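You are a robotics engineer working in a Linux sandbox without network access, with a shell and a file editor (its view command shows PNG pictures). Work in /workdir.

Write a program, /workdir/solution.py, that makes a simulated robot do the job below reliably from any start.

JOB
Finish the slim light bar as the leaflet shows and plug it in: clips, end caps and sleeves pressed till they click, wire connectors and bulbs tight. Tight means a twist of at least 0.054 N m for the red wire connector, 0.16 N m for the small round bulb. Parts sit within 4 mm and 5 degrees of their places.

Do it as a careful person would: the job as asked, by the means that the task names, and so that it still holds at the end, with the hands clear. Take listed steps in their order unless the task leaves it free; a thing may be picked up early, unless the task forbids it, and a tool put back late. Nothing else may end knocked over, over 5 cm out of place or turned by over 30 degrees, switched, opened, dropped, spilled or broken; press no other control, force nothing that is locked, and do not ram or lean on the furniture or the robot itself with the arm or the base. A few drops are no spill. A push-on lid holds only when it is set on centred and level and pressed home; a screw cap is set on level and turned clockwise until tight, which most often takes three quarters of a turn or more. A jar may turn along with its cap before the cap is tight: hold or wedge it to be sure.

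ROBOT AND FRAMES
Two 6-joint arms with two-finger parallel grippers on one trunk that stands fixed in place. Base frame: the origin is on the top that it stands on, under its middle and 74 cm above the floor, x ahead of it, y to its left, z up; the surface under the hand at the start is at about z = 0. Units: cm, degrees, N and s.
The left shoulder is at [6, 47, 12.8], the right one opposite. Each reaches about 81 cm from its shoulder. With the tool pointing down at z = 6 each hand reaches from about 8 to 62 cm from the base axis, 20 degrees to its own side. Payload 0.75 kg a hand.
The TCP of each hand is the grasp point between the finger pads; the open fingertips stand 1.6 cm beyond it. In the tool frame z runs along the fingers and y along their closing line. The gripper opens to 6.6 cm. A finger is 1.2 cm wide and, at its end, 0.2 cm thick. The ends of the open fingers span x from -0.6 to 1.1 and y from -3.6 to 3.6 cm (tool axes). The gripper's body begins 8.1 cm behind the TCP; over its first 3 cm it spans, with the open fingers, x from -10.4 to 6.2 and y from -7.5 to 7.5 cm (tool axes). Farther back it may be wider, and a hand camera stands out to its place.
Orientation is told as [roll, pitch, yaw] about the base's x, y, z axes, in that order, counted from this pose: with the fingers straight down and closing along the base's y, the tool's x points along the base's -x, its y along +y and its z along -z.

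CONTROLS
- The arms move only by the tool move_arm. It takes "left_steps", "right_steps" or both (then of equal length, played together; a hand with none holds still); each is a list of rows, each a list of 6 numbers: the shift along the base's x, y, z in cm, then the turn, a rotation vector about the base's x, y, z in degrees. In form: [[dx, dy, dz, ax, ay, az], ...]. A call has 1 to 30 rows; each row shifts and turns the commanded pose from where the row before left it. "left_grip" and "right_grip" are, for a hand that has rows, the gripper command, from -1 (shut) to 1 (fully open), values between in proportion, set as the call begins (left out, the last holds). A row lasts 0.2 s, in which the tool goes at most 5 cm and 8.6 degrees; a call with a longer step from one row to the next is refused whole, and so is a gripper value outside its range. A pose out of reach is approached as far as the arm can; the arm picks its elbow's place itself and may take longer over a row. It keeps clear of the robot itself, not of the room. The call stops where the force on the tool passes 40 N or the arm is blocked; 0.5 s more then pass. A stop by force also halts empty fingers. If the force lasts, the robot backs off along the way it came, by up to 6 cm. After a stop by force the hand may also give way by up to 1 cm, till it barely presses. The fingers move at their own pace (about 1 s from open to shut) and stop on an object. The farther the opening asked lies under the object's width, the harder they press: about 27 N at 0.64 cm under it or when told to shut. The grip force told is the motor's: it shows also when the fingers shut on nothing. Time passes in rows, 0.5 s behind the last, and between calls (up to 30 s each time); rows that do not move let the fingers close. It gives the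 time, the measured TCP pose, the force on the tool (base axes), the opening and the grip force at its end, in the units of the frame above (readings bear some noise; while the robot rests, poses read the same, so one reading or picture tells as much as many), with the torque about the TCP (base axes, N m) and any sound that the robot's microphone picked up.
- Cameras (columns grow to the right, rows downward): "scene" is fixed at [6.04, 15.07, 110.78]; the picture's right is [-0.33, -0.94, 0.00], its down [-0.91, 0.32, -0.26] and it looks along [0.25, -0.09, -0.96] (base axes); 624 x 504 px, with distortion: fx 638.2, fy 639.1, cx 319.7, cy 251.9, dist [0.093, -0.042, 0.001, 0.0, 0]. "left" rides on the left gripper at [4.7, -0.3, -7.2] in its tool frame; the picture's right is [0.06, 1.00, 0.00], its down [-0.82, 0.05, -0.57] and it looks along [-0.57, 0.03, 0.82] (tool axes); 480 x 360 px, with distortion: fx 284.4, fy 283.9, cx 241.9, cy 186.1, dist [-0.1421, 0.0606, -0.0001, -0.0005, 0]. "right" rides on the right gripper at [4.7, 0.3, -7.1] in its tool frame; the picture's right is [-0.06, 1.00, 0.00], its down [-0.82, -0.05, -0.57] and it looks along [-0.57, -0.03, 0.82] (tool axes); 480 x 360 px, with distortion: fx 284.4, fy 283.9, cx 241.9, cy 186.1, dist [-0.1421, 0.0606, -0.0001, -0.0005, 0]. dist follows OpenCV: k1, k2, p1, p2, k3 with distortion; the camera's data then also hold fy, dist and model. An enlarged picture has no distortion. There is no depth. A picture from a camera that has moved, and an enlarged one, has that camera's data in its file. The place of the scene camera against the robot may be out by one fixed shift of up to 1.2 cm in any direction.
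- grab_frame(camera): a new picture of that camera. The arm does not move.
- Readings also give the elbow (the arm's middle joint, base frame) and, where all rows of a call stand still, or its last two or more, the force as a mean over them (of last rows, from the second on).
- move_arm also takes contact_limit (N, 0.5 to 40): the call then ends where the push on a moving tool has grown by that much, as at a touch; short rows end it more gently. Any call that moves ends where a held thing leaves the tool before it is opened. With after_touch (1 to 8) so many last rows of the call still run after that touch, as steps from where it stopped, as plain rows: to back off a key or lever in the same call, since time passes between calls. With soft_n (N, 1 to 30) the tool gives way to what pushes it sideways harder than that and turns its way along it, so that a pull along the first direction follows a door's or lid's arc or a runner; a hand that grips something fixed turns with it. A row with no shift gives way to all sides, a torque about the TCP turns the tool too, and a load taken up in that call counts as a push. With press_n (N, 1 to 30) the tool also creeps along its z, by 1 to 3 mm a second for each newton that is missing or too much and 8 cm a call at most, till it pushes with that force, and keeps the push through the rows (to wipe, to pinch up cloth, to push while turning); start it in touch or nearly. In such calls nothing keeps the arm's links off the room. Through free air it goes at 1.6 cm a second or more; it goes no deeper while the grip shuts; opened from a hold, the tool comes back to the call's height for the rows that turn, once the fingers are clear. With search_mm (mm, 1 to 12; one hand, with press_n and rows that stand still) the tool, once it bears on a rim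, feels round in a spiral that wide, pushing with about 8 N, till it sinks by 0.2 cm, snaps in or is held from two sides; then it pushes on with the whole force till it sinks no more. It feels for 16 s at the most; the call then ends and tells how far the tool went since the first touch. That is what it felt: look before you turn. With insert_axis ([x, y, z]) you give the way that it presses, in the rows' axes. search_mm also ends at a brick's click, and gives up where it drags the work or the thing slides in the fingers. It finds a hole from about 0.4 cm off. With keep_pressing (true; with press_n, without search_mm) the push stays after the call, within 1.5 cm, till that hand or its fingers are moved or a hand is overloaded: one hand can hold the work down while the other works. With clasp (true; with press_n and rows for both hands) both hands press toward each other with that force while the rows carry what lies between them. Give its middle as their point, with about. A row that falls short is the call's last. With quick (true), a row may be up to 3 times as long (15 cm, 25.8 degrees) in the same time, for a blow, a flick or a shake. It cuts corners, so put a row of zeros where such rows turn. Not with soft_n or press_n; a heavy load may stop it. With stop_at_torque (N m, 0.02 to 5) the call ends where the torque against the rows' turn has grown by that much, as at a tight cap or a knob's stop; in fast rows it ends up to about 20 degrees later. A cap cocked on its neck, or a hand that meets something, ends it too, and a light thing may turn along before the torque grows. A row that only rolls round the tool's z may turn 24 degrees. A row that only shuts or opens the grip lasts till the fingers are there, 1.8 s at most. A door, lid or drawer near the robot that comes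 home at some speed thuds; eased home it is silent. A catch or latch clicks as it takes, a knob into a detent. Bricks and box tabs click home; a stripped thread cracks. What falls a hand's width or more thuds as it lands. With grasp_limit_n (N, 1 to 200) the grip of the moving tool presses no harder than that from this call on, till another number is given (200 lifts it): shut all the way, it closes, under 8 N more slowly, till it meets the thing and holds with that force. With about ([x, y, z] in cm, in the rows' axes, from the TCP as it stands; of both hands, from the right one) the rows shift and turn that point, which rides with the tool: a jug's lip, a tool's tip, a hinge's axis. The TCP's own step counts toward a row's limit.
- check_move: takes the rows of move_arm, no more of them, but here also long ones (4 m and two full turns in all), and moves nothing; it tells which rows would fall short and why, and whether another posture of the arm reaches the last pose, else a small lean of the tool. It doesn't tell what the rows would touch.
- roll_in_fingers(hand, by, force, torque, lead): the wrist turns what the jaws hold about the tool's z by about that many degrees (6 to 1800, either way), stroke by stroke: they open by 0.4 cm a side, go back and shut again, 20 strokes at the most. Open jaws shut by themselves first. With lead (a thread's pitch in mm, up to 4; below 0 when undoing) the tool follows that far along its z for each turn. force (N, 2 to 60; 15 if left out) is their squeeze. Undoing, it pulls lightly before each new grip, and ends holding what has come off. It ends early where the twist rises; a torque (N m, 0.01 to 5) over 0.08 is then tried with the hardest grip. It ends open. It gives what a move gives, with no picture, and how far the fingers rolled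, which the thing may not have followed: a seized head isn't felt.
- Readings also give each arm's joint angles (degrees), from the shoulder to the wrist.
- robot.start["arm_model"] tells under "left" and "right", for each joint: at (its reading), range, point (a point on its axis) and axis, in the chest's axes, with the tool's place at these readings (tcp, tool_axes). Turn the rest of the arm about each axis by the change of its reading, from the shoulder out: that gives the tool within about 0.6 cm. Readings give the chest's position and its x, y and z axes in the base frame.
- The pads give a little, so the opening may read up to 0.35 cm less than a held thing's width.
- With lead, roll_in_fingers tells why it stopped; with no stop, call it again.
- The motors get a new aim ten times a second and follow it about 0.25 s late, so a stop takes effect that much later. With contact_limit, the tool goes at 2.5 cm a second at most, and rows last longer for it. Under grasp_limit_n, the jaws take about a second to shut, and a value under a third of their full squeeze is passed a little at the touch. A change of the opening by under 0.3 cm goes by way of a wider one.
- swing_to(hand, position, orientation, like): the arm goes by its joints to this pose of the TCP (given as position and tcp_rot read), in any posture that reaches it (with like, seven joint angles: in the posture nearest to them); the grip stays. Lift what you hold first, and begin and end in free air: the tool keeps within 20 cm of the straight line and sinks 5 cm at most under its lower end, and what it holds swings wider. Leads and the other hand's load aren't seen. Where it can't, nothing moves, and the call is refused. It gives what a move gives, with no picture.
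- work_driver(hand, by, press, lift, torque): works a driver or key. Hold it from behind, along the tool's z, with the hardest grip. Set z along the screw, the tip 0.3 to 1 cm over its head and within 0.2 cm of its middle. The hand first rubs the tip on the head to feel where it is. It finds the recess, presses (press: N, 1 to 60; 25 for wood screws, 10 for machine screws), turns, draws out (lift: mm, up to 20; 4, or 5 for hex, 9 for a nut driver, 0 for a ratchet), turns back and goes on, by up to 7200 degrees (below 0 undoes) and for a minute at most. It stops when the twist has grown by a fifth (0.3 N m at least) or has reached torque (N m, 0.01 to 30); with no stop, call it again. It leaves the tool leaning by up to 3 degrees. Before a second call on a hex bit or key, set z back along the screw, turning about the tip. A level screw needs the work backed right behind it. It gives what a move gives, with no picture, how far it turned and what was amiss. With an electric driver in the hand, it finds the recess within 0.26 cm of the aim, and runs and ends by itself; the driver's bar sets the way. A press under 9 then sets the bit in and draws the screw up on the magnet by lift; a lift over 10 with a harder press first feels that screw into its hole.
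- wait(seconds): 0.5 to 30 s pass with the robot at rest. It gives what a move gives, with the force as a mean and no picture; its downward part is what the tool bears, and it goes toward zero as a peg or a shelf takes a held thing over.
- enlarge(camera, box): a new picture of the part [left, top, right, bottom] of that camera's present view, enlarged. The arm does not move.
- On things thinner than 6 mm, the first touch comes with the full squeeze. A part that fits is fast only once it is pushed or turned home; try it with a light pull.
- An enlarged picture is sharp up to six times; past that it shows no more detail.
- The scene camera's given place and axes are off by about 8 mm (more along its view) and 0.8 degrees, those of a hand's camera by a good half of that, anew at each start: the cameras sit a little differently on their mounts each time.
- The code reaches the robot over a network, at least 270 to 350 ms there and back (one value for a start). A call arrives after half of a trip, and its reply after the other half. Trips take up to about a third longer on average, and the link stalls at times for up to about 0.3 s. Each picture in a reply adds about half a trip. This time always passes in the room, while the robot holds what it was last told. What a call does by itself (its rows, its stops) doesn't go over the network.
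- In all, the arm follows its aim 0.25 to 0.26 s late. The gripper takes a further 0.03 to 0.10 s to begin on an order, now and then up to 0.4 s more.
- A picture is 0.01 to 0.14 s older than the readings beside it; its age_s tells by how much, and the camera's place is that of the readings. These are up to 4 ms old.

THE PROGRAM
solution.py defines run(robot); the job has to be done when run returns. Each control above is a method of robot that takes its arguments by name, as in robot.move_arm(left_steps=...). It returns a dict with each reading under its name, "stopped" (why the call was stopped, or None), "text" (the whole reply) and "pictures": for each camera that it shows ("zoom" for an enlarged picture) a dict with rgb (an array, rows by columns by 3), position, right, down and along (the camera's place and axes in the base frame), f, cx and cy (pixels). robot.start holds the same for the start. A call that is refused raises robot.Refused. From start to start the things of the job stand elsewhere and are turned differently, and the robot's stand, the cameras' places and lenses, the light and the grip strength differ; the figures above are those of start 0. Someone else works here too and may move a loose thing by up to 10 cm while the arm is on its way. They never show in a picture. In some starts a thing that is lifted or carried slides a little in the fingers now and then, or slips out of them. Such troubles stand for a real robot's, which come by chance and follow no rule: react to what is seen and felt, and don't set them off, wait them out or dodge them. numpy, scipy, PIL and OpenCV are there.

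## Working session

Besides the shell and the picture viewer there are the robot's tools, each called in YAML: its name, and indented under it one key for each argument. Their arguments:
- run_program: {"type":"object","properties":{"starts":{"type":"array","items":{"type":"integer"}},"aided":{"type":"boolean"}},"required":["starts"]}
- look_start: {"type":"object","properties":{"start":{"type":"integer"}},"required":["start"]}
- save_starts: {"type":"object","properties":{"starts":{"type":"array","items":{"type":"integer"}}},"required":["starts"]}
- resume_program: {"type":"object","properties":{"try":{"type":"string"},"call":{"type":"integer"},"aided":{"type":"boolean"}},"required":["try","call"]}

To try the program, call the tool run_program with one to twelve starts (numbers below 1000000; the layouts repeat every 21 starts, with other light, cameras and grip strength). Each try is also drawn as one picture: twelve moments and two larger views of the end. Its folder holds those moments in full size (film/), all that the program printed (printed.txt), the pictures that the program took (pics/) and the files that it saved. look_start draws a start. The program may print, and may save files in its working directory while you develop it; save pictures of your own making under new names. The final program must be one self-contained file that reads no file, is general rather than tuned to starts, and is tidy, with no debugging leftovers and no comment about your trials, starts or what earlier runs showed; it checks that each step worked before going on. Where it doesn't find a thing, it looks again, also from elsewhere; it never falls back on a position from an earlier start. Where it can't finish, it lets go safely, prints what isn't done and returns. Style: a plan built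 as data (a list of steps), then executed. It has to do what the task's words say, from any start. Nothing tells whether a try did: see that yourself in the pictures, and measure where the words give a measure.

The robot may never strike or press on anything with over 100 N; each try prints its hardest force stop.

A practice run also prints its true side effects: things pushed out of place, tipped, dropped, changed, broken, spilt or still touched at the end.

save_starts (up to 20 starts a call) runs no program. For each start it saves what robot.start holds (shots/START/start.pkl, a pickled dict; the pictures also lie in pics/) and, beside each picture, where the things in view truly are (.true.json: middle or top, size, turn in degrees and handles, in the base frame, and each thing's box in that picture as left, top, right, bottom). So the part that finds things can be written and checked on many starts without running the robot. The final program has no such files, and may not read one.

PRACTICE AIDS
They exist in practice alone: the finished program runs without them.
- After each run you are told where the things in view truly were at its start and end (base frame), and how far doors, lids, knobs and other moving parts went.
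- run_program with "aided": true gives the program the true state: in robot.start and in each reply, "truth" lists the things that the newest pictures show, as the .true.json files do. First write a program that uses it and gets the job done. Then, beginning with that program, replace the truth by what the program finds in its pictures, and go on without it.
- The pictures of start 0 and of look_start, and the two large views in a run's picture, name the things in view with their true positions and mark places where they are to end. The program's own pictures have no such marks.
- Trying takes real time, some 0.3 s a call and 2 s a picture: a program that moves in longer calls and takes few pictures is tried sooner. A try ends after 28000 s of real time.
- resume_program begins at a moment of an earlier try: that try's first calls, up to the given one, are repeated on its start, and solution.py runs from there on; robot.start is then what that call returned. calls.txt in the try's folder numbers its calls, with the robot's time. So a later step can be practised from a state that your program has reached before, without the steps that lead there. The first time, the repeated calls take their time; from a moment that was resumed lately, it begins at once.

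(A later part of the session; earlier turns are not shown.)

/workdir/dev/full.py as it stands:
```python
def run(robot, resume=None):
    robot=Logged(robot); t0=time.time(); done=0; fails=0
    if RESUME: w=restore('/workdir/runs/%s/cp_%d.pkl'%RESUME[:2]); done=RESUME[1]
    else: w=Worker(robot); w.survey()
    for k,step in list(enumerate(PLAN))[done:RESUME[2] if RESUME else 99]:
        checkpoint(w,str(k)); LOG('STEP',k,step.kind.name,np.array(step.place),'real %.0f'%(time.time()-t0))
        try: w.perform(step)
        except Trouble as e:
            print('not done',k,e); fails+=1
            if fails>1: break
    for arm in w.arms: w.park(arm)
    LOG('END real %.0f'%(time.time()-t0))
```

View /workdir/pics/a.png

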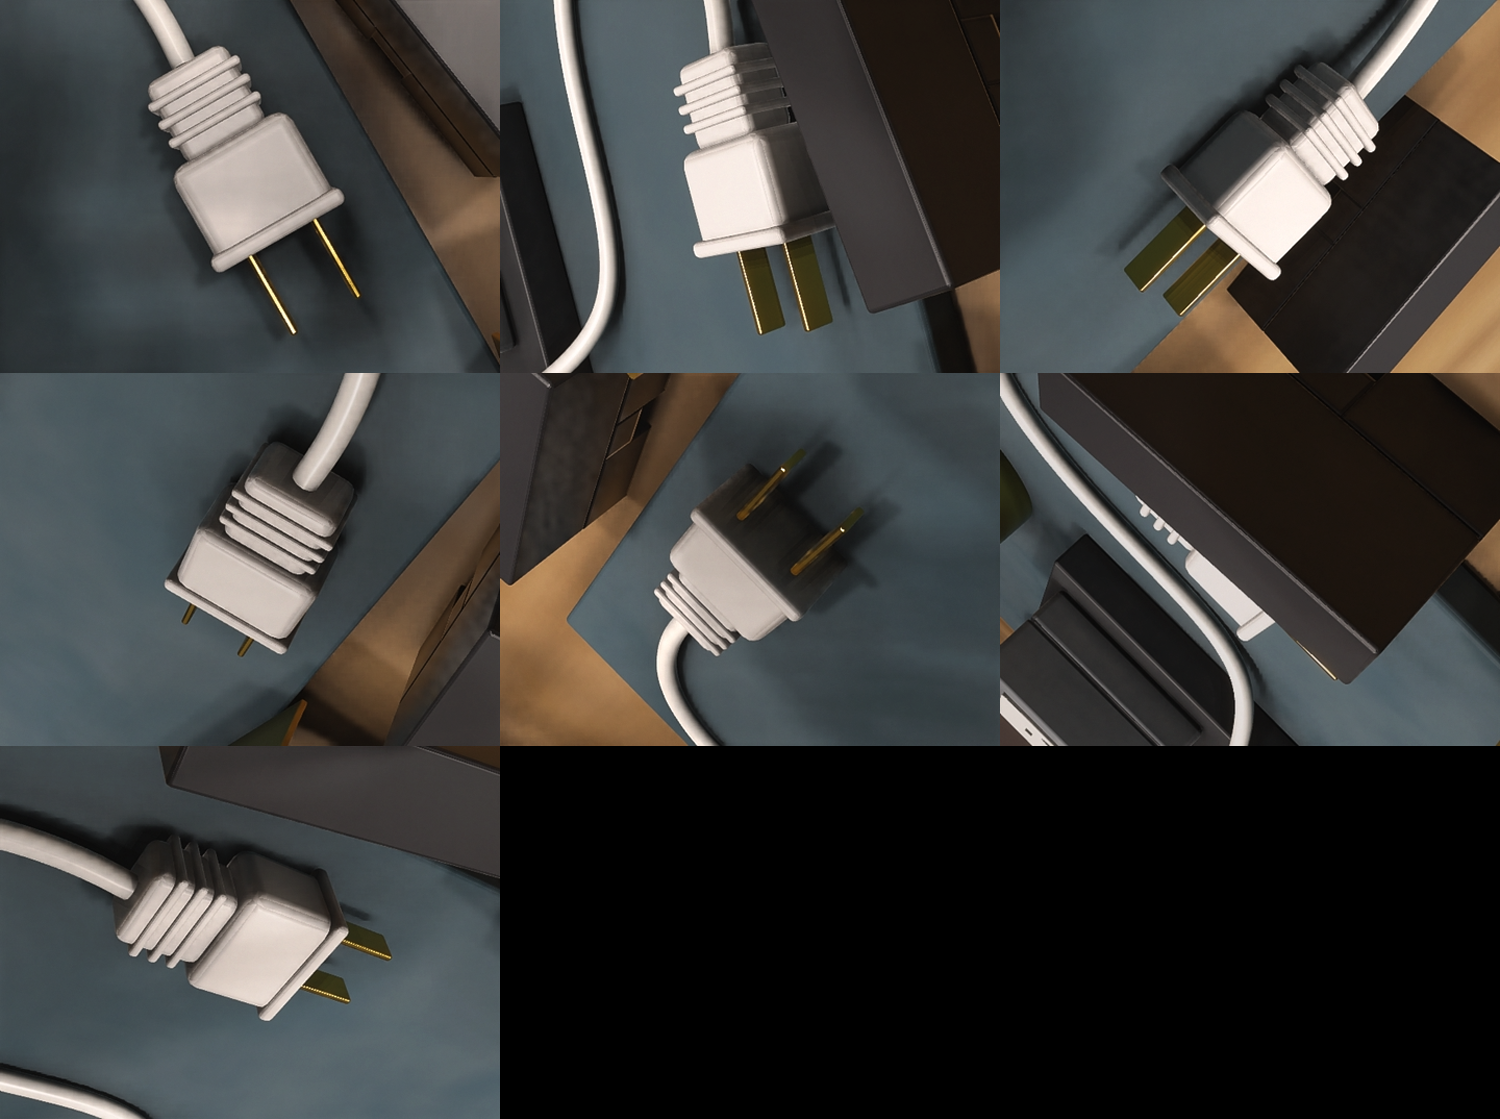

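```bash
cd /workdir/dev; ./mk.sh [0-9]*.py devrun.py res.py full.py; wc -l [0-9]*.py devrun.py full.py; cat 00_head.py 10_geom.py 20_solids.py 30_fit.py
```

```text
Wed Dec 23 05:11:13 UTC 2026
   20 00_head.py
   97 10_geom.py
  147 20_solids.py
  233 30_fit.py
   63 40_models.py
   53 45_kinds.py
  301 50_arm.py
   41 55_bar.py
  206 60_table.py
  131 65_grasp.py
   30 68_plan.py
  467 70_job.py
   79 devrun.py
   12 full.py
 1880 total
"""Assembles the slim light bar as its leaflet shows, and plugs it in.

Units are cm, degrees and N. Poses are 4 x 4 matrices. The hands' readings are a few degrees off, so
every fine move is measured in the hand's own camera: solid models of the bar, the fingers and the
parts are fitted to the edges in the picture.
"""
import math
import re
from contextlib import suppress
from dataclasses import dataclass, replace
from functools import lru_cache
from itertools import product

import cv2
import numpy as np
from scipy.optimize import least_squares
from scipy.spatial import ConvexHull
from scipy.spatial.transform import Rotation

cv2.setNumThreads(1)


# ---------------------------------------------------------------- poses

X, Y, Z = np.eye(3)
DOWN = np.diag([-1.0, 1.0, -1.0])  # the tool's axes with the fingers down, closing along y


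def turn(vector):
    return cv2.Rodrigues(np.radians(np.asarray(vector, float)))[0]


def turn_y(angle):
    c, s = math.cos(math.radians(angle)), math.sin(math.radians(angle))
    return np.array([[c, 0, s], [0, 1, 0], [-s, 0, c]])


def turn_z(angle):
    c, s = math.cos(math.radians(angle)), math.sin(math.radians(angle))
    return np.array([[c, -s, 0], [s, c, 0], [0, 0, 1]])


def turn_of(rotation):
    return Rotation.from_matrix(rotation[:3, :3]).as_rotvec(degrees=True)


def pose(place=(0, 0, 0), rotation=None):
    result = np.eye(4)
    result[:3, 3] = place
    if rotation is not None:
        result[:3, :3] = rotation
    return result


def inverse(frame):
    return pose(-frame[:3, :3].T @ frame[:3, 3], frame[:3, :3].T)


def carry(frame, points):
    return np.asarray(points, float) @ frame[:3, :3].T + frame[:3, 3]


def motion(six):
    """The pose of a shift and a rotation vector."""
    return pose(six[:3], turn(six[3:]))


def six_of(frame):
    return np.r_[frame[:3, 3], turn_of(frame)]


def shifted(frame, by):
    return pose(by) @ frame


def turned(frame, vector, about=None):
    """The frame turned about base axes through a point, by default its own origin."""
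    about = frame[:3, 3] if about is None else np.asarray(about, float)
    return pose(about) @ pose(rotation=turn(vector)) @ pose(-about) @ frame


def step_to(goal, start):
    """The shift and the turn, both in outer axes, that lead from one pose to another."""
    return np.r_[goal[:3, 3] - start[:3, 3], turn_of(goal[:3, :3] @ start[:3, :3].T)]


def adjoint(frame):
    """Maps a small motion told in the frame's own axes to the same motion told outside it."""
    rotation, place = frame[:3, :3], frame[:3, 3]
    lever = np.cross(place, rotation.T).T * math.pi / 180
    return np.block([[rotation, lever], [np.zeros((3, 3)), rotation]])


def length(vector):
    return float(np.linalg.norm(vector))


def unit(vectors):
    vectors = np.asarray(vectors, float)
    return vectors / np.maximum(np.linalg.norm(vectors, axis=-1, keepdims=True), 1e-9)


def angle_between(a, b):
    return math.degrees(math.acos(np.clip(unit(a) @ unit(b), -1, 1)))


def aligning(a, b):
    """The smallest rotation vector that takes direction a to direction b."""
    return unit(np.cross(a, b)) * angle_between(a, b)


def heading(vector):
    return math.degrees(math.atan2(vector[1], vector[0]))


def wrapped(angle, period=360):
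    return (angle + period / 2) % period - period / 2


# ---------------------------------------------------------------- solid models

def line_points(a, b, step):
    count = int(np.clip(length(b - a) / step, 2, 400))
    share = (np.arange(count)[:, None] + 0.5) / count
    return a + share * (b - a), np.tile(unit(b - a), (count, 1))


def circle_points(centre, u, v, radius, step):
    count = int(np.clip(2 * math.pi * radius / step, 8, 300))
    angle = np.arange(count)[:, None] * 2 * math.pi / count
    return centre + radius * (np.cos(angle) * u + np.sin(angle) * v), np.cos(angle) * v - np.sin(angle) * u


class Solid:
    """A convex body. It hides what lies behind it and shows edges, each with the weight given."""

    def __init__(self, corners, weight=1.0):
        self.corners = np.asarray(corners, float)
        self.weight = weight
        self.hull = ConvexHull(self.corners)
        self.planes = np.unique(self.hull.equations.round(6), axis=0)
        self.centre = self.corners.mean(0)
        self.radius = np.linalg.norm(self.corners - self.centre, axis=1).max()
        sides = {tuple(sorted(pair)) for face in self.hull.simplices for pair in zip(face, np.roll(face, 1))}
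        self.skin = np.vstack([self.corners] + [line_points(*self.corners[list(pair)], 0.6)[0] for pair in sides
                                                if len(self.corners) <= 12])

    def hides(self, points, eye, margin=-0.015):
        rays = eye - points
        near = np.linalg.norm(np.cross(self.centre - points, unit(rays)), axis=1) < self.radius + max(margin, 0)
        depth = points[near] @ self.planes[:, :3].T + self.planes[:, 3] - margin
        rate = rays[near] @ self.planes[:, :3].T
        share = -depth / np.where(np.abs(rate) < 1e-9, 1e-9, rate)
        enter = np.where(rate < 0, share, 0).max(1, initial=0)
        leave = np.where(rate >= 0, share, 1).min(1, initial=1)
        near[near] = enter < leave
        return near

    def holds(self, points, depth):
        return np.all(points @ self.planes[:, :3].T + self.planes[:, 3] < -depth, 1)

    def edges(self, eye, step):
        """Yields points, tangents and whether they lie on the body's outline as seen from the eye."""
        faces = self.hull.equations
        front = faces[:, :3] @ eye + faces[:, 3] > 0
        for i, neighbours in enumerate(self.hull.neighbors):
            for k, j in enumerate(neighbours):
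                if j > i and (front[i] or front[j]) and faces[i, :3] @ faces[j, :3] < 0.95:
                    a, b = self.corners[np.delete(self.hull.simplices[i], k)]
                    yield *line_points(a, b, step), front[i] != front[j]


def box(x, y, z, weight=1.0):
    return Solid(list(product(x, y, z)), weight)


class Round(Solid):
    """A cylinder or cone that stands along z."""

    def __init__(self, x, y, z, radius, top_radius=None, weight=1.0, rims=(True, True)):
        self.ends = np.array([[x, y, z[0]], [x, y, z[1]]], float)
        self.radii = (radius, top_radius or radius)
        self.rims = rims
        ring = np.array([turn(Z * a)[:, 0] for a in range(0, 360, 15)])
        super().__init__(np.vstack([e + r * ring for e, r in zip(self.ends, self.radii)]), weight)

    def edges(self, eye, step):
        height = self.ends[1, 2] - self.ends[0, 2]
        slope = (self.radii[0] - self.radii[1]) / height
        offset = eye - self.ends[0]
        limit = self.radii[0] - slope * offset[2]
        for end, radius, shown, side in zip(self.ends, self.radii, self.rims, (-1, 1)):
            if shown:
                points, tangents = circle_points(end, X, Y, radius, step)
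                wall = unit(points - end) @ offset > limit
                face = side * (eye - end)[2] > 0
                yield points[wall != face], tangents[wall != face], True
                yield points[wall & face], tangents[wall & face], False
        if abs(limit) < length(offset[:2]):
            spread = math.degrees(math.acos(limit / length(offset[:2])))
            for side in (-spread, spread):
                out = turn(Z * (heading(offset) + side))[:, 0]
                yield *line_points(self.ends[0] + self.radii[0] * out, self.ends[1] + self.radii[1] * out, step), True


class Tube(Round):
    """A thin ring: one can look into it from either end."""

    def hides(self, points, eye, margin=-0.015):
        rays, end = eye - points, self.ends[int(eye[2] > self.centre[2])]
        through = points + rays * ((end[2] - points[:, 2]) / np.where(rays[:, 2] == 0, 1e-9, rays[:, 2]))[:, None]
        return super().hides(points, eye, margin) & (np.linalg.norm(through - end, axis=1) > self.radii[0] - 0.1)


class Ball(Solid):
    def __init__(self, centre, radius, weight=1.0):
        grid = [turn(Z * a) @ turn(Y * b)[:, 2] for a in range(0, 360, 30) for b in range(0, 181, 30)]
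        super().__init__(np.asarray(centre) + radius * np.array(grid), weight)
        self.centre, self.radius = np.asarray(centre, float), radius

    def edges(self, eye, step):
        way = unit(eye - self.centre)
        sine = self.radius / length(eye - self.centre)
        u = unit(np.cross(way, (0.3, 0.8, 0.1)))
        yield *circle_points(self.centre + way * self.radius * sine, u, np.cross(way, u),
                             self.radius * math.sqrt(1 - sine ** 2), step), True


class Mark:
    """A line on a surface, such as the rim of a hole: a level circle, or a chain of corners."""

    def __init__(self, corners, radius=None, weight=1.0):
        self.corners, self.radius, self.weight = np.array(corners, float), radius, weight
        self.centre, self.skin = self.corners.mean(0), np.zeros((0, 3))

    def hides(self, points, eye, margin=0):
        return np.zeros(len(points), bool)

    def edges(self, eye, step):
        if self.radius:
            yield *circle_points(self.centre, X, Y, self.radius, step), False
        for a, b in zip(self.corners, self.corners[1:]):
            yield *line_points(a, b, step), False


def rectangle(x, y, z, weight=1.0):
    return Mark([(x[i], y[j], z) for i, j in ((0, 0), (0, 1), (1, 1), (1, 0), (0, 0))], weight=weight)


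def placed(solids, frame=None):
    """A model: a list of solids, each with the pose of the frame that it is told in."""
    return [(solid, np.eye(4) if frame is None else frame) for solid in solids]


def moved(model, frame):
    return [(solid, frame @ own) for solid, own in model]


def hidden(model, points, eye, margin=-0.015):
    result = np.zeros(len(points), bool)
    for solid, frame in model:
        back = inverse(frame)
        result |= solid.hides(carry(back, points), carry(back, eye), margin)
    return result


# ---------------------------------------------------------------- pictures and edge fitting

class Picture:
    """A camera picture. Points are told in the camera's axes: right, down, along."""

    def __init__(self, data):
        self.rgb = np.asarray(data["rgb"], np.float32)
        self.size = np.array(self.rgb.shape[1::-1])
        self.focus = np.array([data["f"], data.get("fy", data["f"])])
        self.centre = np.array([data["cx"], data["cy"]]) - 0.5
        self.dist = np.array(data.get("dist", np.zeros(5)), float)
        axes = np.column_stack([data["right"], data["down"], data["along"]])
        self.told = pose(data["position"], Rotation.from_matrix(axes).as_matrix())
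        self.smooth = cv2.GaussianBlur(self.rgb, (0, 0), 0.7)
        self.screens = []  # a model of what stands before this camera: fingers, a held part
        self.camera = self.told  # its pose in the frame that it is used in
        self.tints = None  # the chroma of the table's wood and of the board, as this camera sees them
        self.fields = {}

    def project(self, points):
        x, y = np.moveaxis(points[..., :2] / np.maximum(points[..., 2:], 0.5), -1, 0)
        k1, k2, p1, p2, k3 = self.dist
        r2 = np.minimum(x * x + y * y, 2.0)
        gain = 1 + r2 * (k1 + r2 * (k2 + r2 * k3))
        bent = np.stack([x * gain + 2 * p1 * x * y + p2 * (r2 + 2 * x * x),
                         y * gain + 2 * p2 * x * y + p1 * (r2 + 2 * y * y)], -1)
        return bent * self.focus + self.centre

    def rays(self, pixels):
        flat = (np.asarray(pixels, float).reshape(-1, 1, 2) - self.centre) / self.focus
        flat = cv2.undistortPoints(flat, np.eye(3), self.dist).reshape(-1, 2)
        return np.c_[flat, np.ones(len(flat))]

    def shows(self, points, border=3):
        pixels = self.project(points)
        return (points[..., 2] > 1) & np.all((pixels > border) & (pixels < self.size - 1 - border), -1)

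    def covered(self, model, in_camera, margin=0):
        """The pixels that the solids of a model cover."""
        mask = np.zeros(self.size[::-1], np.uint8)
        for solid, frame in model:
            points = carry(in_camera @ frame, solid.skin)
            points = points[(points[:, 2] > 0.5) & (np.linalg.norm(points[:, :2], axis=1) < 1.41 * points[:, 2])]
            if len(points):
                cv2.fillConvexPoly(mask, cv2.convexHull(self.project(points).round().astype(np.int32)), 1)
        return cv2.dilate(mask, np.ones((2 * margin + 1,) * 2)) > 0

    def clear(self):
        """1 where nothing stands right before the camera."""
        if self.fields.get("screens") is not self.screens:
            self.fields.update(screens=self.screens, clear=1 - np.float32(self.covered(self.screens, np.eye(4), 5)))
        return self.fields["clear"]

    def sees(self, point, others=()):
        own = carry(inverse(self.camera), [point])
        return bool(self.shows(own, 8)[0] and not hidden(self.screens, own, np.zeros(3), 0.1)[0]
                    and not hidden(others, np.array([point]), self.camera[:3, 3])[0])

    def chroma(self):
        level = np.log(self.smooth + 4)
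        return level[..., [0, 2]] - level[..., [1]]

    def colour(self, name):
        """How surely each pixel has this colour, judged against those of the bare wood and board."""
        if name not in self.fields:
            wood, board = self.tints
            red, blue = np.moveaxis((self.chroma() - wood) * 0.4 / length(board - wood), -1, 0)
            yellow = np.minimum(-0.72 * red - 0.69 * blue - 0.05, 0.2 - red) / 0.04
            measure = {"red": np.minimum(red - 0.2, blue + 0.4 * red + 0.05) / 0.08,
                       "yellow": yellow,
                       "brass": np.maximum(yellow, (self.smooth[..., 1] - 244) / 6),
                       "bare": (0.09 - np.minimum(np.hypot(red, blue), np.hypot(red + 0.28, blue - 0.29))) / 0.04,
                       "grey": (0.085 - np.hypot(red + 0.135, blue - 0.205)) / 0.04}[name]
            self.fields[name] = np.clip(measure + 0.5, 0, 1).astype(np.float32)
        return self.fields[name]

    def directions(self, blur):
        """Edge directions as doubled angles, so that texture cancels out when they are blurred."""
        if 0 not in self.fields:
            gx, gy = (cv2.Sobel(self.smooth, cv2.CV_32F, *d) / 8 for d in ((1, 0), (0, 1)))
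            level = cv2.GaussianBlur(self.rgb.mean(2), (0, 0), 2) + 25
            power = (gx * gx + gy * gy).sum(2) + (0.045 * level) ** 2
            self.fields[0] = np.dstack([(gx * gx - gy * gy).sum(2), 2 * (gx * gy).sum(2)]) / power[..., None]
        if blur not in self.fields:
            self.fields[blur] = cv2.GaussianBlur(self.fields[0], (0, 0), blur) * math.hypot(1, blur / 1.5)
        return self.fields[blur]


def sampled(image, pixels):
    return cv2.remap(image, pixels.astype(np.float32), None, cv2.INTER_LINEAR, borderMode=cv2.BORDER_REPLICATE)


class Outline:
    """The edges of a model that one picture shows, as points with tangents in the model's frame."""

    def __init__(self, picture, model, in_camera, others=(), spacing=4, border=3):
        self.picture = picture
        eye = inverse(in_camera)[:3, 3]
        rows = [np.zeros((0, 12))]
        for solid, frame in model:
            if solid.weight > 0:
                own_eye = carry(inverse(frame), eye)
                reach = np.clip(length(own_eye - solid.centre), 4, abs(own_eye[2]) + 10)
                for points, tangents, outer in solid.edges(own_eye, spacing * reach / picture.focus[0]):
                    points = carry(frame, points)
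                    rows.append(np.c_[points, tangents @ frame[:3, :3].T, points - carry(frame, solid.centre),
                                      np.tile([outer, solid.weight, len(rows)], (len(points), 1))])
        rows = np.vstack(rows)
        rows = rows[picture.shows(carry(in_camera, rows[:, :3]), border)]
        rows = rows[~hidden(picture.screens, carry(in_camera, rows[:, :3]), np.zeros(3), 0.05)]
        rows = rows[~hidden(model, rows[:, :3], eye)]
        rows = rows[~hidden(others, rows[:, :3], eye)]
        self.points, self.tangents, self.outward = rows[:, :3], rows[:, 3:6], rows[:, 6:9]
        self.outer = rows[:, 9] > 0
        self.edge = rows[:, 11].astype(int)
        self.weights = rows[:, 10] / np.sqrt(1 + np.bincount(self.edge)[self.edge] / 25)

    def linearised(self, in_camera, basis):
        """Pixels, outward edge normals, and how the pixels move with each column of the basis."""
        def at(points):
            return self.picture.project(carry(in_camera, points))
        pixels = at(self.points)
        normals = unit(at(self.points + 0.01 * self.tangents) - pixels) @ np.array([[0, 1], [-1, 0]])
        normals *= np.where(((at(self.points + 0.01 * unit(self.outward)) - pixels) * normals).sum(1) < 0, -1, 1)[:, None]
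        rates = [(at(self.points + 1e-3 * (b[:3] + np.cross(np.radians(b[3:]), self.points))) - pixels) * 1e3
                 for b in basis.T]
        return pixels, normals, np.stack(rates, -1)

    def nearest_edges(self, pixels, normals, reach, colour=None):
        """For each point, the distance along its normal to the likeliest edge, and that edge's strength."""
        steps = np.arange(-2.5 * reach - 2, 2.5 * reach + 2.1, 0.5)
        line = pixels[:, None] + steps[None, :, None] * normals[:, None]
        side = normals[:, None, ::-1] * (1.2, -1.2)
        profile = sum(sampled(self.picture.smooth, line + k * side) for k in (-1, 0, 1)) / 3
        slope = np.linalg.norm(profile[:, 2:] - profile[:, :-2], axis=2)
        before, here, after = slope[:, :-2], slope[:, 1:-1], slope[:, 2:]
        place = steps[2:-2] + 0.25 * (after - before) / np.maximum(2 * here - before - after, 1e-3)
        strength = here ** 2 / (here ** 2 + (0.045 * (profile[:, 2:-2].mean(2) + 25)) ** 2)
        strength *= (here >= before) & (here > after)
        if colour is not None:
            mask = self.picture.colour(colour)
            inside, outside = (sampled(mask, line[:, 2:-2] + k * normals[:, None]) for k in (-2.5, 2.5))
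            strength *= np.where(self.outer[:, None], 0.15 + 0.85 * inside * (1 - 0.7 * outside), 0.3 + 0.7 * inside)
        best = (strength * np.exp(-0.5 * np.minimum(np.abs(place / reach), 9) ** 2)).argmax(1)
        rows = np.arange(len(pixels))
        return np.clip(place[rows, best], steps[0], steps[-1]), strength[rows, best]


@dataclass
class Fit:
    frame: np.ndarray  # the model's pose
    extent: float  # a weighted count of the edge points that should show
    support: float  # the same of those that were found
    information: np.ndarray  # what the edges tell of a small motion in the model's frame
    strain: float = 0.0  # how far it lies from the guess, in standard deviations

    @property
    def quality(self):
        return self.support / max(self.extent, 1e-9)


def refine(sights, model, guess, basis, start, reaches, others=(), colour=None):
    """Pulls the model onto the nearest edges. The pose is guess @ motion(basis @ x), x about 1 in size."""
    x = np.array(start, float)
    for index, reach in enumerate(reaches):
        frame = guess @ motion(basis @ x)
        if index % 3 == 0:
            around = moved(others, inverse(frame))
            outlines = [Outline(picture, model, inverse(camera) @ frame, around) for picture, camera in sights]
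        parts = []
        for outline, (_, camera) in zip(outlines, sights):
            if len(outline.points):
                pixels, normals, rates = outline.linearised(inverse(camera) @ frame, np.eye(6))
                offsets, strengths = outline.nearest_edges(pixels, normals, reach, colour)
                parts.append(np.c_[np.einsum("ni,nik->nk", normals, rates), offsets, strengths, outline.weights])
        if not parts:
            return Fit(guess, 0, 0, np.zeros((6, 6)))
        parts = np.vstack(parts)
        slopes, offsets, strengths, weights = parts[:, :6], parts[:, 6], parts[:, 7], parts[:, 8]
        rates, step = slopes @ basis, np.zeros(len(x))
        for _ in range(4):
            trust = 0.5 * weights * strengths / (1 + ((offsets - rates @ step) / (0.8 * reach)) ** 2) ** 2
            normal = rates.T @ (rates * trust[:, None]) + np.eye(len(x))
            step = np.linalg.solve(normal, rates.T @ (trust * offsets) - x)
        x += step
    support = float(weights @ (strengths * np.exp(-0.5 * (offsets - rates @ step) ** 2)))
    return Fit(guess @ motion(basis @ x), weights.sum(), support, slopes.T @ (slopes * trust[:, None]), length(x))


def search(sights, model, guess, basis, others=(), count=3):
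    """Tries many poses against blurred edges, ever finer, and gives the best few that differ."""
    random = np.random.default_rng(0)
    views = []
    for picture, camera in sights:
        outline = Outline(picture, model, inverse(camera) @ guess, moved(others, inverse(guess)), border=-10)
        if len(outline.points):
            pick = random.choice(len(outline.points), 250, p=outline.weights / outline.weights.sum())
            pixels, normals, rates = (a[pick] for a in outline.linearised(inverse(camera) @ guess, basis))
            doubled = np.c_[normals[:, 0] ** 2 - normals[:, 1] ** 2, 2 * normals.prod(1)]
            views.append((picture, pixels, rates, doubled))
    if not views:
        return []
    rates = np.vstack([view[2].reshape(-1, basis.shape[1]) for view in views])
    power, axes = np.linalg.eigh(rates.T @ rates / len(rates))
    spread = np.sqrt(np.maximum(power, 1e-9))  # pixels for each unit of x, along these axes
    xs = random.normal(size=(4000, len(power))) * 1.2
    blur = float(np.clip(round(spread.max() / 4), 2, 6))
    while True:
        score = -0.002 * (xs ** 2).sum(1)
        for picture, pixels, rates, doubled in views:
            spots = pixels + (xs @ rates.reshape(-1, len(power)).T).reshape(len(xs), -1, 2)
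            score += np.einsum("hnk,nk->h", sampled(picture.directions(blur), spots), doubled) / len(pixels)
        best = []
        for x in xs[np.argsort(-score)[:300]]:
            if len(best) < 25 and all(length((x - b) @ axes * spread) > 0.7 * blur for b in best):
                best.append(x)
        if blur < 1.5:
            return best[:count]
        noise = random.normal(size=(len(best), 1500 // len(best), len(power))) * np.minimum(0.6 * blur / spread, 0.6)
        noise[:, 0] = 0
        xs = (np.array(best)[:, None] + noise @ axes.T).reshape(-1, len(power))
        blur = round(blur * 0.7, 1)


def fit_model(sights, model, guess, basis, others=(), colour=None, count=3):
    """Finds the model near the guess. Each sight is a picture with its camera's pose."""
    starts = [np.zeros(basis.shape[1])] + (search(sights, model, guess, basis, others, count) if count else [])
    fits = [refine(sights, model, guess, basis, x, (3, 2.5, 2, 1.5, 1.2, 1), others, colour) for x in starts]
    best = max(fits, key=lambda fit: fit.quality - 0.002 * fit.strain ** 2)
    x = np.linalg.lstsq(basis, six_of(inverse(guess) @ best.frame), rcond=None)[0]
    return refine(sights, model, guess, basis, x, (1.5, 1, 1), others, colour)
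```

```bash
cd /workdir/dev; cat 40_models.py 45_kinds.py 68_plan.py; cat devrun.py full.py mk.sh ed.py
```

```text
# ---------------------------------------------------------------- the kit and the fingers

# The bar's frame lies on the table under the channel's middle; y runs along it, away from the outlet.
BOARD_TOP, PLINTH_TOP, PLATE_TOP, SEAT_TOP, SOCKET_TOP, OUTLET_TOP = 0.92, 2.09, 2.33, 2.77, 7.9, 5.08
SOCKETS = (17.25, 5.75, -5.75, -17.25)
SEATS = (0.0, -21.21)
WIRES = (11.5, -11.5)
ENDS = (24.15, -24.15)
OUTLET = np.array([0.4, -31.82, OUTLET_TOP])
RINGS = (2.2, 10.5, 18.8, 27.1)


def span(middle, half):
    return middle - half, middle + half


BOARD = [box((-14.46, 15.45), (-39.96, 35.92), (0, BOARD_TOP)),
         *(Round(9.99, y, (BOARD_TOP, 2.29), 1.89) for y in RINGS),
         *(Mark([(9.99, y, 2.29)], 1.36) for y in RINGS)]
FRAME = [box(span(0, 3.38), (-35, 26.18), (BOARD_TOP, PLINTH_TOP)),
         box(span(OUTLET[0], 2.66), span(OUTLET[1], 2.66), (PLINTH_TOP, OUTLET_TOP)),
         rectangle(span(OUTLET[0], 1.8), span(OUTLET[1], 1.8), OUTLET_TOP, 2),
         Mark([OUTLET - 1.085 * X], 0.22, 2),
         *(rectangle(span(OUTLET[0], 0.385), span(OUTLET[1] + y, 0.115), OUTLET_TOP, 2) for y in (-0.635, 0.635)),
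         *(Round(0, y, (PLATE_TOP, SOCKET_TOP), 1.685, weight=2) for y in SOCKETS),
         *(Mark([(0, y, SOCKET_TOP)], 1.48, 2) for y in SOCKETS)]
CHANNEL = [rectangle(span(0, 2.53), span(0, 24.98), PLATE_TOP, 0.5),
           *(box(span(x, 0.05), span(0, 23.05), (PLATE_TOP, 3.05), 0) for x in (-2.53, 2.53)),
           *(Round(x, y, (PLATE_TOP, 3.32), 0.295) for x in (-1.7, 1.7) for y in ENDS),
           *(box(span(x, 0.125), span(y, 1.03), (PLATE_TOP, SEAT_TOP)) for x in (-1.362, 1.362) for y in SEATS),
           *(box(span(x, 0.36), span(y + d, 0.133), (PLATE_TOP, SEAT_TOP))
             for x in (-0.875, 0.875) for y in SEATS for d in (-0.896, 0.896))]

# A finger in the tool's frame, with the gripper shut.
FINGER = np.array([(0.84, 0, 1.55), (0.84, 0.15, 1.55), (-0.15, 0, 1.55), (-0.15, 0.15, 1.55),
                   (1.95, 0.56, -4.1), (1.95, 2.71, -4.1), (-2.2, 0.56, -4.1), (-2.2, 2.71, -4.1)])
PAD_X = 0.3  # the pads' middle lies so far toward the camera
FINGERS = {side: Solid(FINGER * (1, side, 1)) for side in (-1, 1)}
KNUCKLES = {side: box((-3, 2.75), (0.56 * side, 3.6 * side), (-6.5, -4.1), 0) for side in (-1, 1)}


def fingers(gap):
    return [(part[side], pose((0, side * gap / 2, 0))) for side in (-1, 1) for part in (FINGERS, KNUCKLES)]


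def finger_outline(gap):
    """The fingers' edges that stand against the background in the hand's camera."""
    lines = [FINGER[[1, 5]], FINGER[[0, 2, 6]]]
    return placed([Mark((line + (0, gap / 2, 0)) * (1, side, 1)) for line in lines for side in (-1, 1)])


BODY = np.vstack([solid.skin for solid in (box((-3.6, 3.6), (-7.5, 7.5), (-11.1, -8.1)),
                                           box((-10.4, 6.2), (-3.2, 3.2), (-13, -8.1)),
                                           box((3.2, 6.2), (-2.2, 2.2), (-8.1, -6.9)),
                                           box((-4, 4), (-4, 4), (-23, -11)))])
SIGHT = np.linspace((4.7, 0, -7.2), (1.8, 0, -0.5), 10)  # the way from the camera toward the fingertips


@lru_cache(maxsize=50)
def hand_points(gap):
    return np.vstack([BODY] + [carry(frame, solid.skin) for solid, frame in fingers(gap)])


@dataclass(eq=False)
class Kind:
    """A kind of part. Its frame lies in the middle of its foot, with z up when it is fitted."""
    name: str
    count: int
    solids: list
    colour: str
    turns: int  # how many of its turns about z look alike; 0 if it is round
    rests: list  # the turns in which it may lie on the table, the usual one first
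    grips: list  # (turn of the hand from closing along y, point of touch, width there, the touch's z in the tool's frame)

    def __post_init__(self):
        self.model = placed(self.solids)
        self.points = np.vstack([solid.skin for solid in self.solids])
        bodies = [solid for solid in self.solids if isinstance(solid, Solid)]
        self.middle = np.average([body.centre for body in bodies], 0, [body.hull.volume for body in bodies]) * Z
        self.radius = np.linalg.norm(self.points - self.middle, axis=1).max()

    def resting(self, x, y, ground, yaw=0, rest=0):
        rotation = turn_z(yaw) @ turn(self.rests[rest])
        lowest = ((self.points - self.middle) @ rotation[2]).min()
        return pose((x, y, ground - lowest), rotation) @ pose(-self.middle)


UPRIGHT, FLAT, ON_END, ACROSS = (0, 0, 0), (90, 0, 0), (0, 90, 0), (0, 0, 90)
CLIP = Kind("clip", 2, [box(span(0, 1.19), span(0, 0.69), (0.63, 1.9)),
                        *(box((0.41 * side, 1.16 * side), span(0, 0.66), (0, 0.63)) for side in (-1, 1))],
            "yellow", 2, [UPRIGHT, FLAT, ON_END], [(ACROSS, 1.35 * Z, 2.4, 0.95), (UPRIGHT, 1.35 * Z, 1.4, 0.95)])
CONNECTOR = Kind("connector", 2, [Round(0, 0, (0, 0.8), 0.67, 0.66, rims=(True, False)),
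                                  Round(0, 0, (0.8, 2.22), 0.68, 0.465, weight=0.4, rims=(False, False)),
                                  Round(0, 0, (2.22, 2.4), 0.42, 0.338, rims=(False, True))],
                 "red", 0, [UPRIGHT, (95, 0, 0)], [(UPRIGHT, 0.9 * Z, 1.3, 0.9)])
CAP = Kind("end cap", 2, [box(span(0, 2.89), span(0, 0.79), (1.5, 3.6)), box(span(0, 0.5), span(0, 0.79), (0.73, 1.5)),
                          *(box((0.5 * side, 2.89 * side), span(0, 0.79), (0, 1.5)) for side in (-1, 1))],
           "grey", 2, [UPRIGHT, FLAT],
           [(UPRIGHT, 2.4 * Z, 1.6, 0.3), (ACROSS, 2.4 * Z, 5.8, 0.3), (FLAT, (1.1, 0, 1.8), 3.6, 0.9)])
COVER = Kind("cover", 1, [box(span(0, 2.9), span(0, 23.19), (0, 3.6)), *(Mark([(0, y, 3.601)], 1.88, 2) for y in SOCKETS)],
             "brass", 2, [UPRIGHT], [(ACROSS, 2.3 * Z, 5.8, 0.3)])
SLEEVE = Kind("sleeve", 4, [Tube(0, 0, (0, 2.19), 2.475)], "yellow", 0, [UPRIGHT], [(UPRIGHT, 1.3 * Z, 4.95, 0.7)])
BULB = Kind("bulb", 4, [Ball((0, 0, 5.31), 2.58), Round(0, 0, (0.24, 2.14), 1.255, rims=(True, False)),
                        Round(0, 0, (2.14, 3.4), 1.21, 1.74), Round(0, 0, (0, 0.24), 0.5, weight=0)],
            "grey", 0, [UPRIGHT, (78, 0, 0)], [(UPRIGHT, 5.31 * Z, 5.16, 0.3)])
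PLUG = Kind("plug", 1, [box(span(0, 0.75), span(0, 1.21), (1.6, 1.78)), box(span(0, 0.64), span(0, 1.12), (1.78, 3.38)),
                        box(span(0, 0.54), span(0, 0.8), (3.38, 4.92)),
                        *(box(span(0, 0.29), span(y, 0.07), (0, 1.6)) for y in (-0.637, 0.637))],
            "grey", 2, [ON_END], [(UPRIGHT, 2.65 * Z, 2.24, 1.0)])
KINDS = (COVER, BULB, SLEEVE, PLUG, CAP, CLIP, CONNECTOR)  # the big ones hide the small ones, so they are sought first

# The leaflet leans back from its lower edge, on a stand.
LEAFLET = placed([Solid([(x + d, y, z) for d in (0, 0.1) for y in (-21, 21) for x, z in ((0, 0.1), (14.7, 25.8))])])
LEAFLET_ROOM = [box((x, 26), span(0, 21.2), (0, min(1.76 * (x + 1.5), 26)), 0) for x in np.arange(0, 15, 1.5)]


# ---------------------------------------------------------------- the plan

@dataclass(frozen=True)
class Thread:
    pitch: float
    run: float  # degrees that it takes, about, to screw it down
    squeeze: float  # the grip for turning; it slips before the thread can come to harm
    torque: float  # N m that count as tight


@dataclass(frozen=True)
class Step:
    kind: Kind
    place: tuple  # where the part's foot is once it has been pushed home
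    entry: float  # how far over that place it first meets the bar
    pushes: tuple  # the forces that are tried in turn whenever it does not go on
    clicks: bool = False
    thread: Thread = None


FIRM, LIGHT = (0, 4, 9, 14, 18, 24), (0, 0, 3, 6)
PLAN = [*(Step(CLIP, (0, y, PLATE_TOP), 0.45, FIRM, clicks=True) for y in SEATS),
        *(Step(CONNECTOR, (0, y, 3.4), 0.85, LIGHT, thread=Thread(0.2, 735, 20, 0.054)) for y in WIRES),
        *(Step(CAP, (0, y, PLATE_TOP), 1.0, FIRM, clicks=True) for y in ENDS),
        Step(COVER, (0, 0, PLINTH_TOP), SOCKET_TOP - PLINTH_TOP, LIGHT),
        *(Step(SLEEVE, (0, y, 5.7), 2.2, FIRM, clicks=True) for y in SOCKETS),
        *(Step(BULB, (0, y, 6.2), 1.7, LIGHT, thread=Thread(0.36, 715, 16, 0.16)) for y in SOCKETS[::-1]),
        Step(PLUG, tuple(OUTLET - 1.6 * Z), 1.6, FIRM, clicks=True)]


# ---- development harness
import pickle, time, os, copy, io, sys
np.set_printoptions(precision=2, suppress=True, linewidth=200)
DEV={}
def LOG(*a):
    r=DEV.get('robot')
    if not r: return print(*a)
    if 'f' not in DEV: DEV['f']=open('log.txt','w')
    print('%d %.0fs'%(r.n,r.t),*a,file=DEV['f'],flush=True)
def TRUTH(w,part,frame):
    r=DEV.get('robot')
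    if not r or not r.truth: return ''
    if 'origin' not in DEV:
        p=[t for t in r.start['truth'] if 'plug' in t['name']]
        if not p: return ''
        DEV['origin']=np.array(p[0]['centre'][:2]+[0])+(12.2,31.4,0)
    tt=[t for t in r.truth if part.kind.name in t['name'] and 'centre' in t]
    if not tt: return 'no truth'
    c=carry(frame,(0,0,part.kind.points[:,2].max()/2))+DEV['origin']
    t=min(tt,key=lambda t:length(c-t['centre']))
    return 'true-est %s yaw %.1f/%.1f tilt %.1f/%.1f'%(t['centre']-c,t.get('yaw',0),heading(frame[:,0]),t.get('tilt',0),angle_between(frame[:3,2],Z))
class Logged:
    def __init__(s, robot):
        s._r=robot; s.start=robot.start; s.Refused=robot.Refused; s.n=0; s.t=0; s.truth=robot.start.get('truth'); DEV['robot']=s
    def __getattr__(s, name):
        f=getattr(s._r,name)
        def call(**kw):
            r=f(**kw); s.n+=1; s.t=r.get('t',s.t)
            if 'truth' in r: s.truth=r['truth']
            if 'calls' not in DEV: DEV['calls']=open('calls.pkl','wb'); pickle.dump(('start',{},{k:v for k,v in s.start.items() if k not in('pictures','text')}),DEV['calls'])
            pickle.dump((name,kw,{k:v for k,v in r.items() if k not in('pictures','text')}),DEV['calls']); DEV['calls'].flush()
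            odd={k:v for k,v in r.items() if not k.startswith(('left','right','chest')) and k not in('t','text','pictures','truth','taken') and v is not None}
            odd={k:v for k,v in odd.items() if not k.startswith(('stops so','stopped in'))}
            if odd: LOG('      >>',name,odd)
            return r
        return call
SHARED={k.name:k for k in KINDS}
class P(pickle.Pickler):
    def persistent_id(s,o):
        if isinstance(o,Kind): return o.name
        if isinstance(o,Logged): return 'robot'
        if isinstance(o,type) and o.__name__ in globals() and globals()[o.__name__] is o: return 'class '+o.__name__
class U(pickle.Unpickler):
    def persistent_load(s,i): return DEV.get('robot') if i=='robot' else globals()[i[6:]] if i.startswith('class ') else SHARED[i]
def checkpoint(w,name):
    r=DEV['robot']
    with open('cp_%s.pkl'%name,'wb') as f: P(f).dump((w,r.n,DEV.get('origin')))
    LOG('checkpoint',name,'call',r.n)
def restore(path):
    w,n,o=U(open(path,'rb')).load(); r=DEV.get('robot')
    if o is not None: DEV['origin']=o
    if r:
        r.n=n
        for a in w.arms:
            if a.side+'_position' in r.start: a.take(r.start)
    return w
def PARTS(w):
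    return ''.join('\n      %s %s %.2f %s'%(p.kind.name,p.middle,p.trust,TRUTH(w,p,p.frame)) for p in w.table.parts)
def SHOW(tag,pic,model,T,others=()):
    r=DEV.get('robot')
    if not r: return
    k=2 if tag=='bar' else 3; im=(255*(pic.rgb/255)**0.75).astype(np.uint8); im=cv2.resize(im,None,fx=k,fy=k,interpolation=cv2.INTER_CUBIC)
    o=Outline(pic,model,T,others,spacing=3); px=pic.project(carry(T,o.points))
    for u,v in px: cv2.circle(im,(int(((u+.5)*k-.5)*16),int(((v+.5)*k-.5)*16)),14,(0,255,0),-1,cv2.LINE_AA,4)
    if len(px):
        c=(px.min(0)+px.max(0))/2*k; h=max((px.max(0)-px.min(0)).max()*k/2+50,150); a=np.maximum(c-(h*1.33,h),0).astype(int); b=(c+(h*1.33,h)).astype(int); im=im[a[1]:b[1],a[0]:b[0]]
    os.makedirs('ov',exist_ok=True); cv2.imwrite('ov/%03d_%s.jpg'%(r.n,tag),im[...,::-1],[1,92])
def say(r):
    return ' | '.join(l for l in r['text'].split('\n') if not l.startswith(('left_','right_','chest','t:','left joints','right joints')))
def near(name,y):
    return min([x for x in DEV['robot'].truth if name in x['name'] and 'centre' in x] or [dict(centre=[0,0,0],yaw=0)],key=lambda x:length(np.subtract(x['centre'][:2],(DEV['origin'][0],DEV['origin'][1]+y))))
def ROUTE(c):
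    if not c.arm: return 'INF'
    out=[]; tot=c.cost
    while c:
        g=c.grasp.frame; out.append('%s%d%s'%(c.arm.side[0].upper(),angle_between(g[:3,2],-Z)+.5,'' if abs(g[2,0])<.01 else 'u' if g[2,0]>0 else 'd')); c=c.after
    return '%s(%.0f)'%('+'.join(out),tot)
def run(robot, resume=None):
    robot=Logged(robot); t0=time.time(); done=0; fails=0
    if RESUME: w=restore('/workdir/runs/%s/cp_%d.pkl'%RESUME[:2]); done=RESUME[1]
    else: w=Worker(robot); w.survey()
    for k,step in list(enumerate(PLAN))[done:RESUME[2] if RESUME else 99]:
        checkpoint(w,str(k)); LOG('STEP',k,step.kind.name,np.array(step.place),'real %.0f'%(time.time()-t0))
        try: w.perform(step)
        except Trouble as e:
            print('not done',k,e); fails+=1
            if fails>1: break
    for arm in w.arms: w.park(arm)
    LOG('END real %.0f'%(time.time()-t0))
#!/bin/bash
cd /workdir/dev; cat "$@" > ../solution.py; python3 -m py_compile ../solution.py && date
def sub(f,a,b):
    s=open(f).read(); assert s.count(a)==1,(f,s.count(a),a); open(f,'w').write(s.replace(a,b))
```

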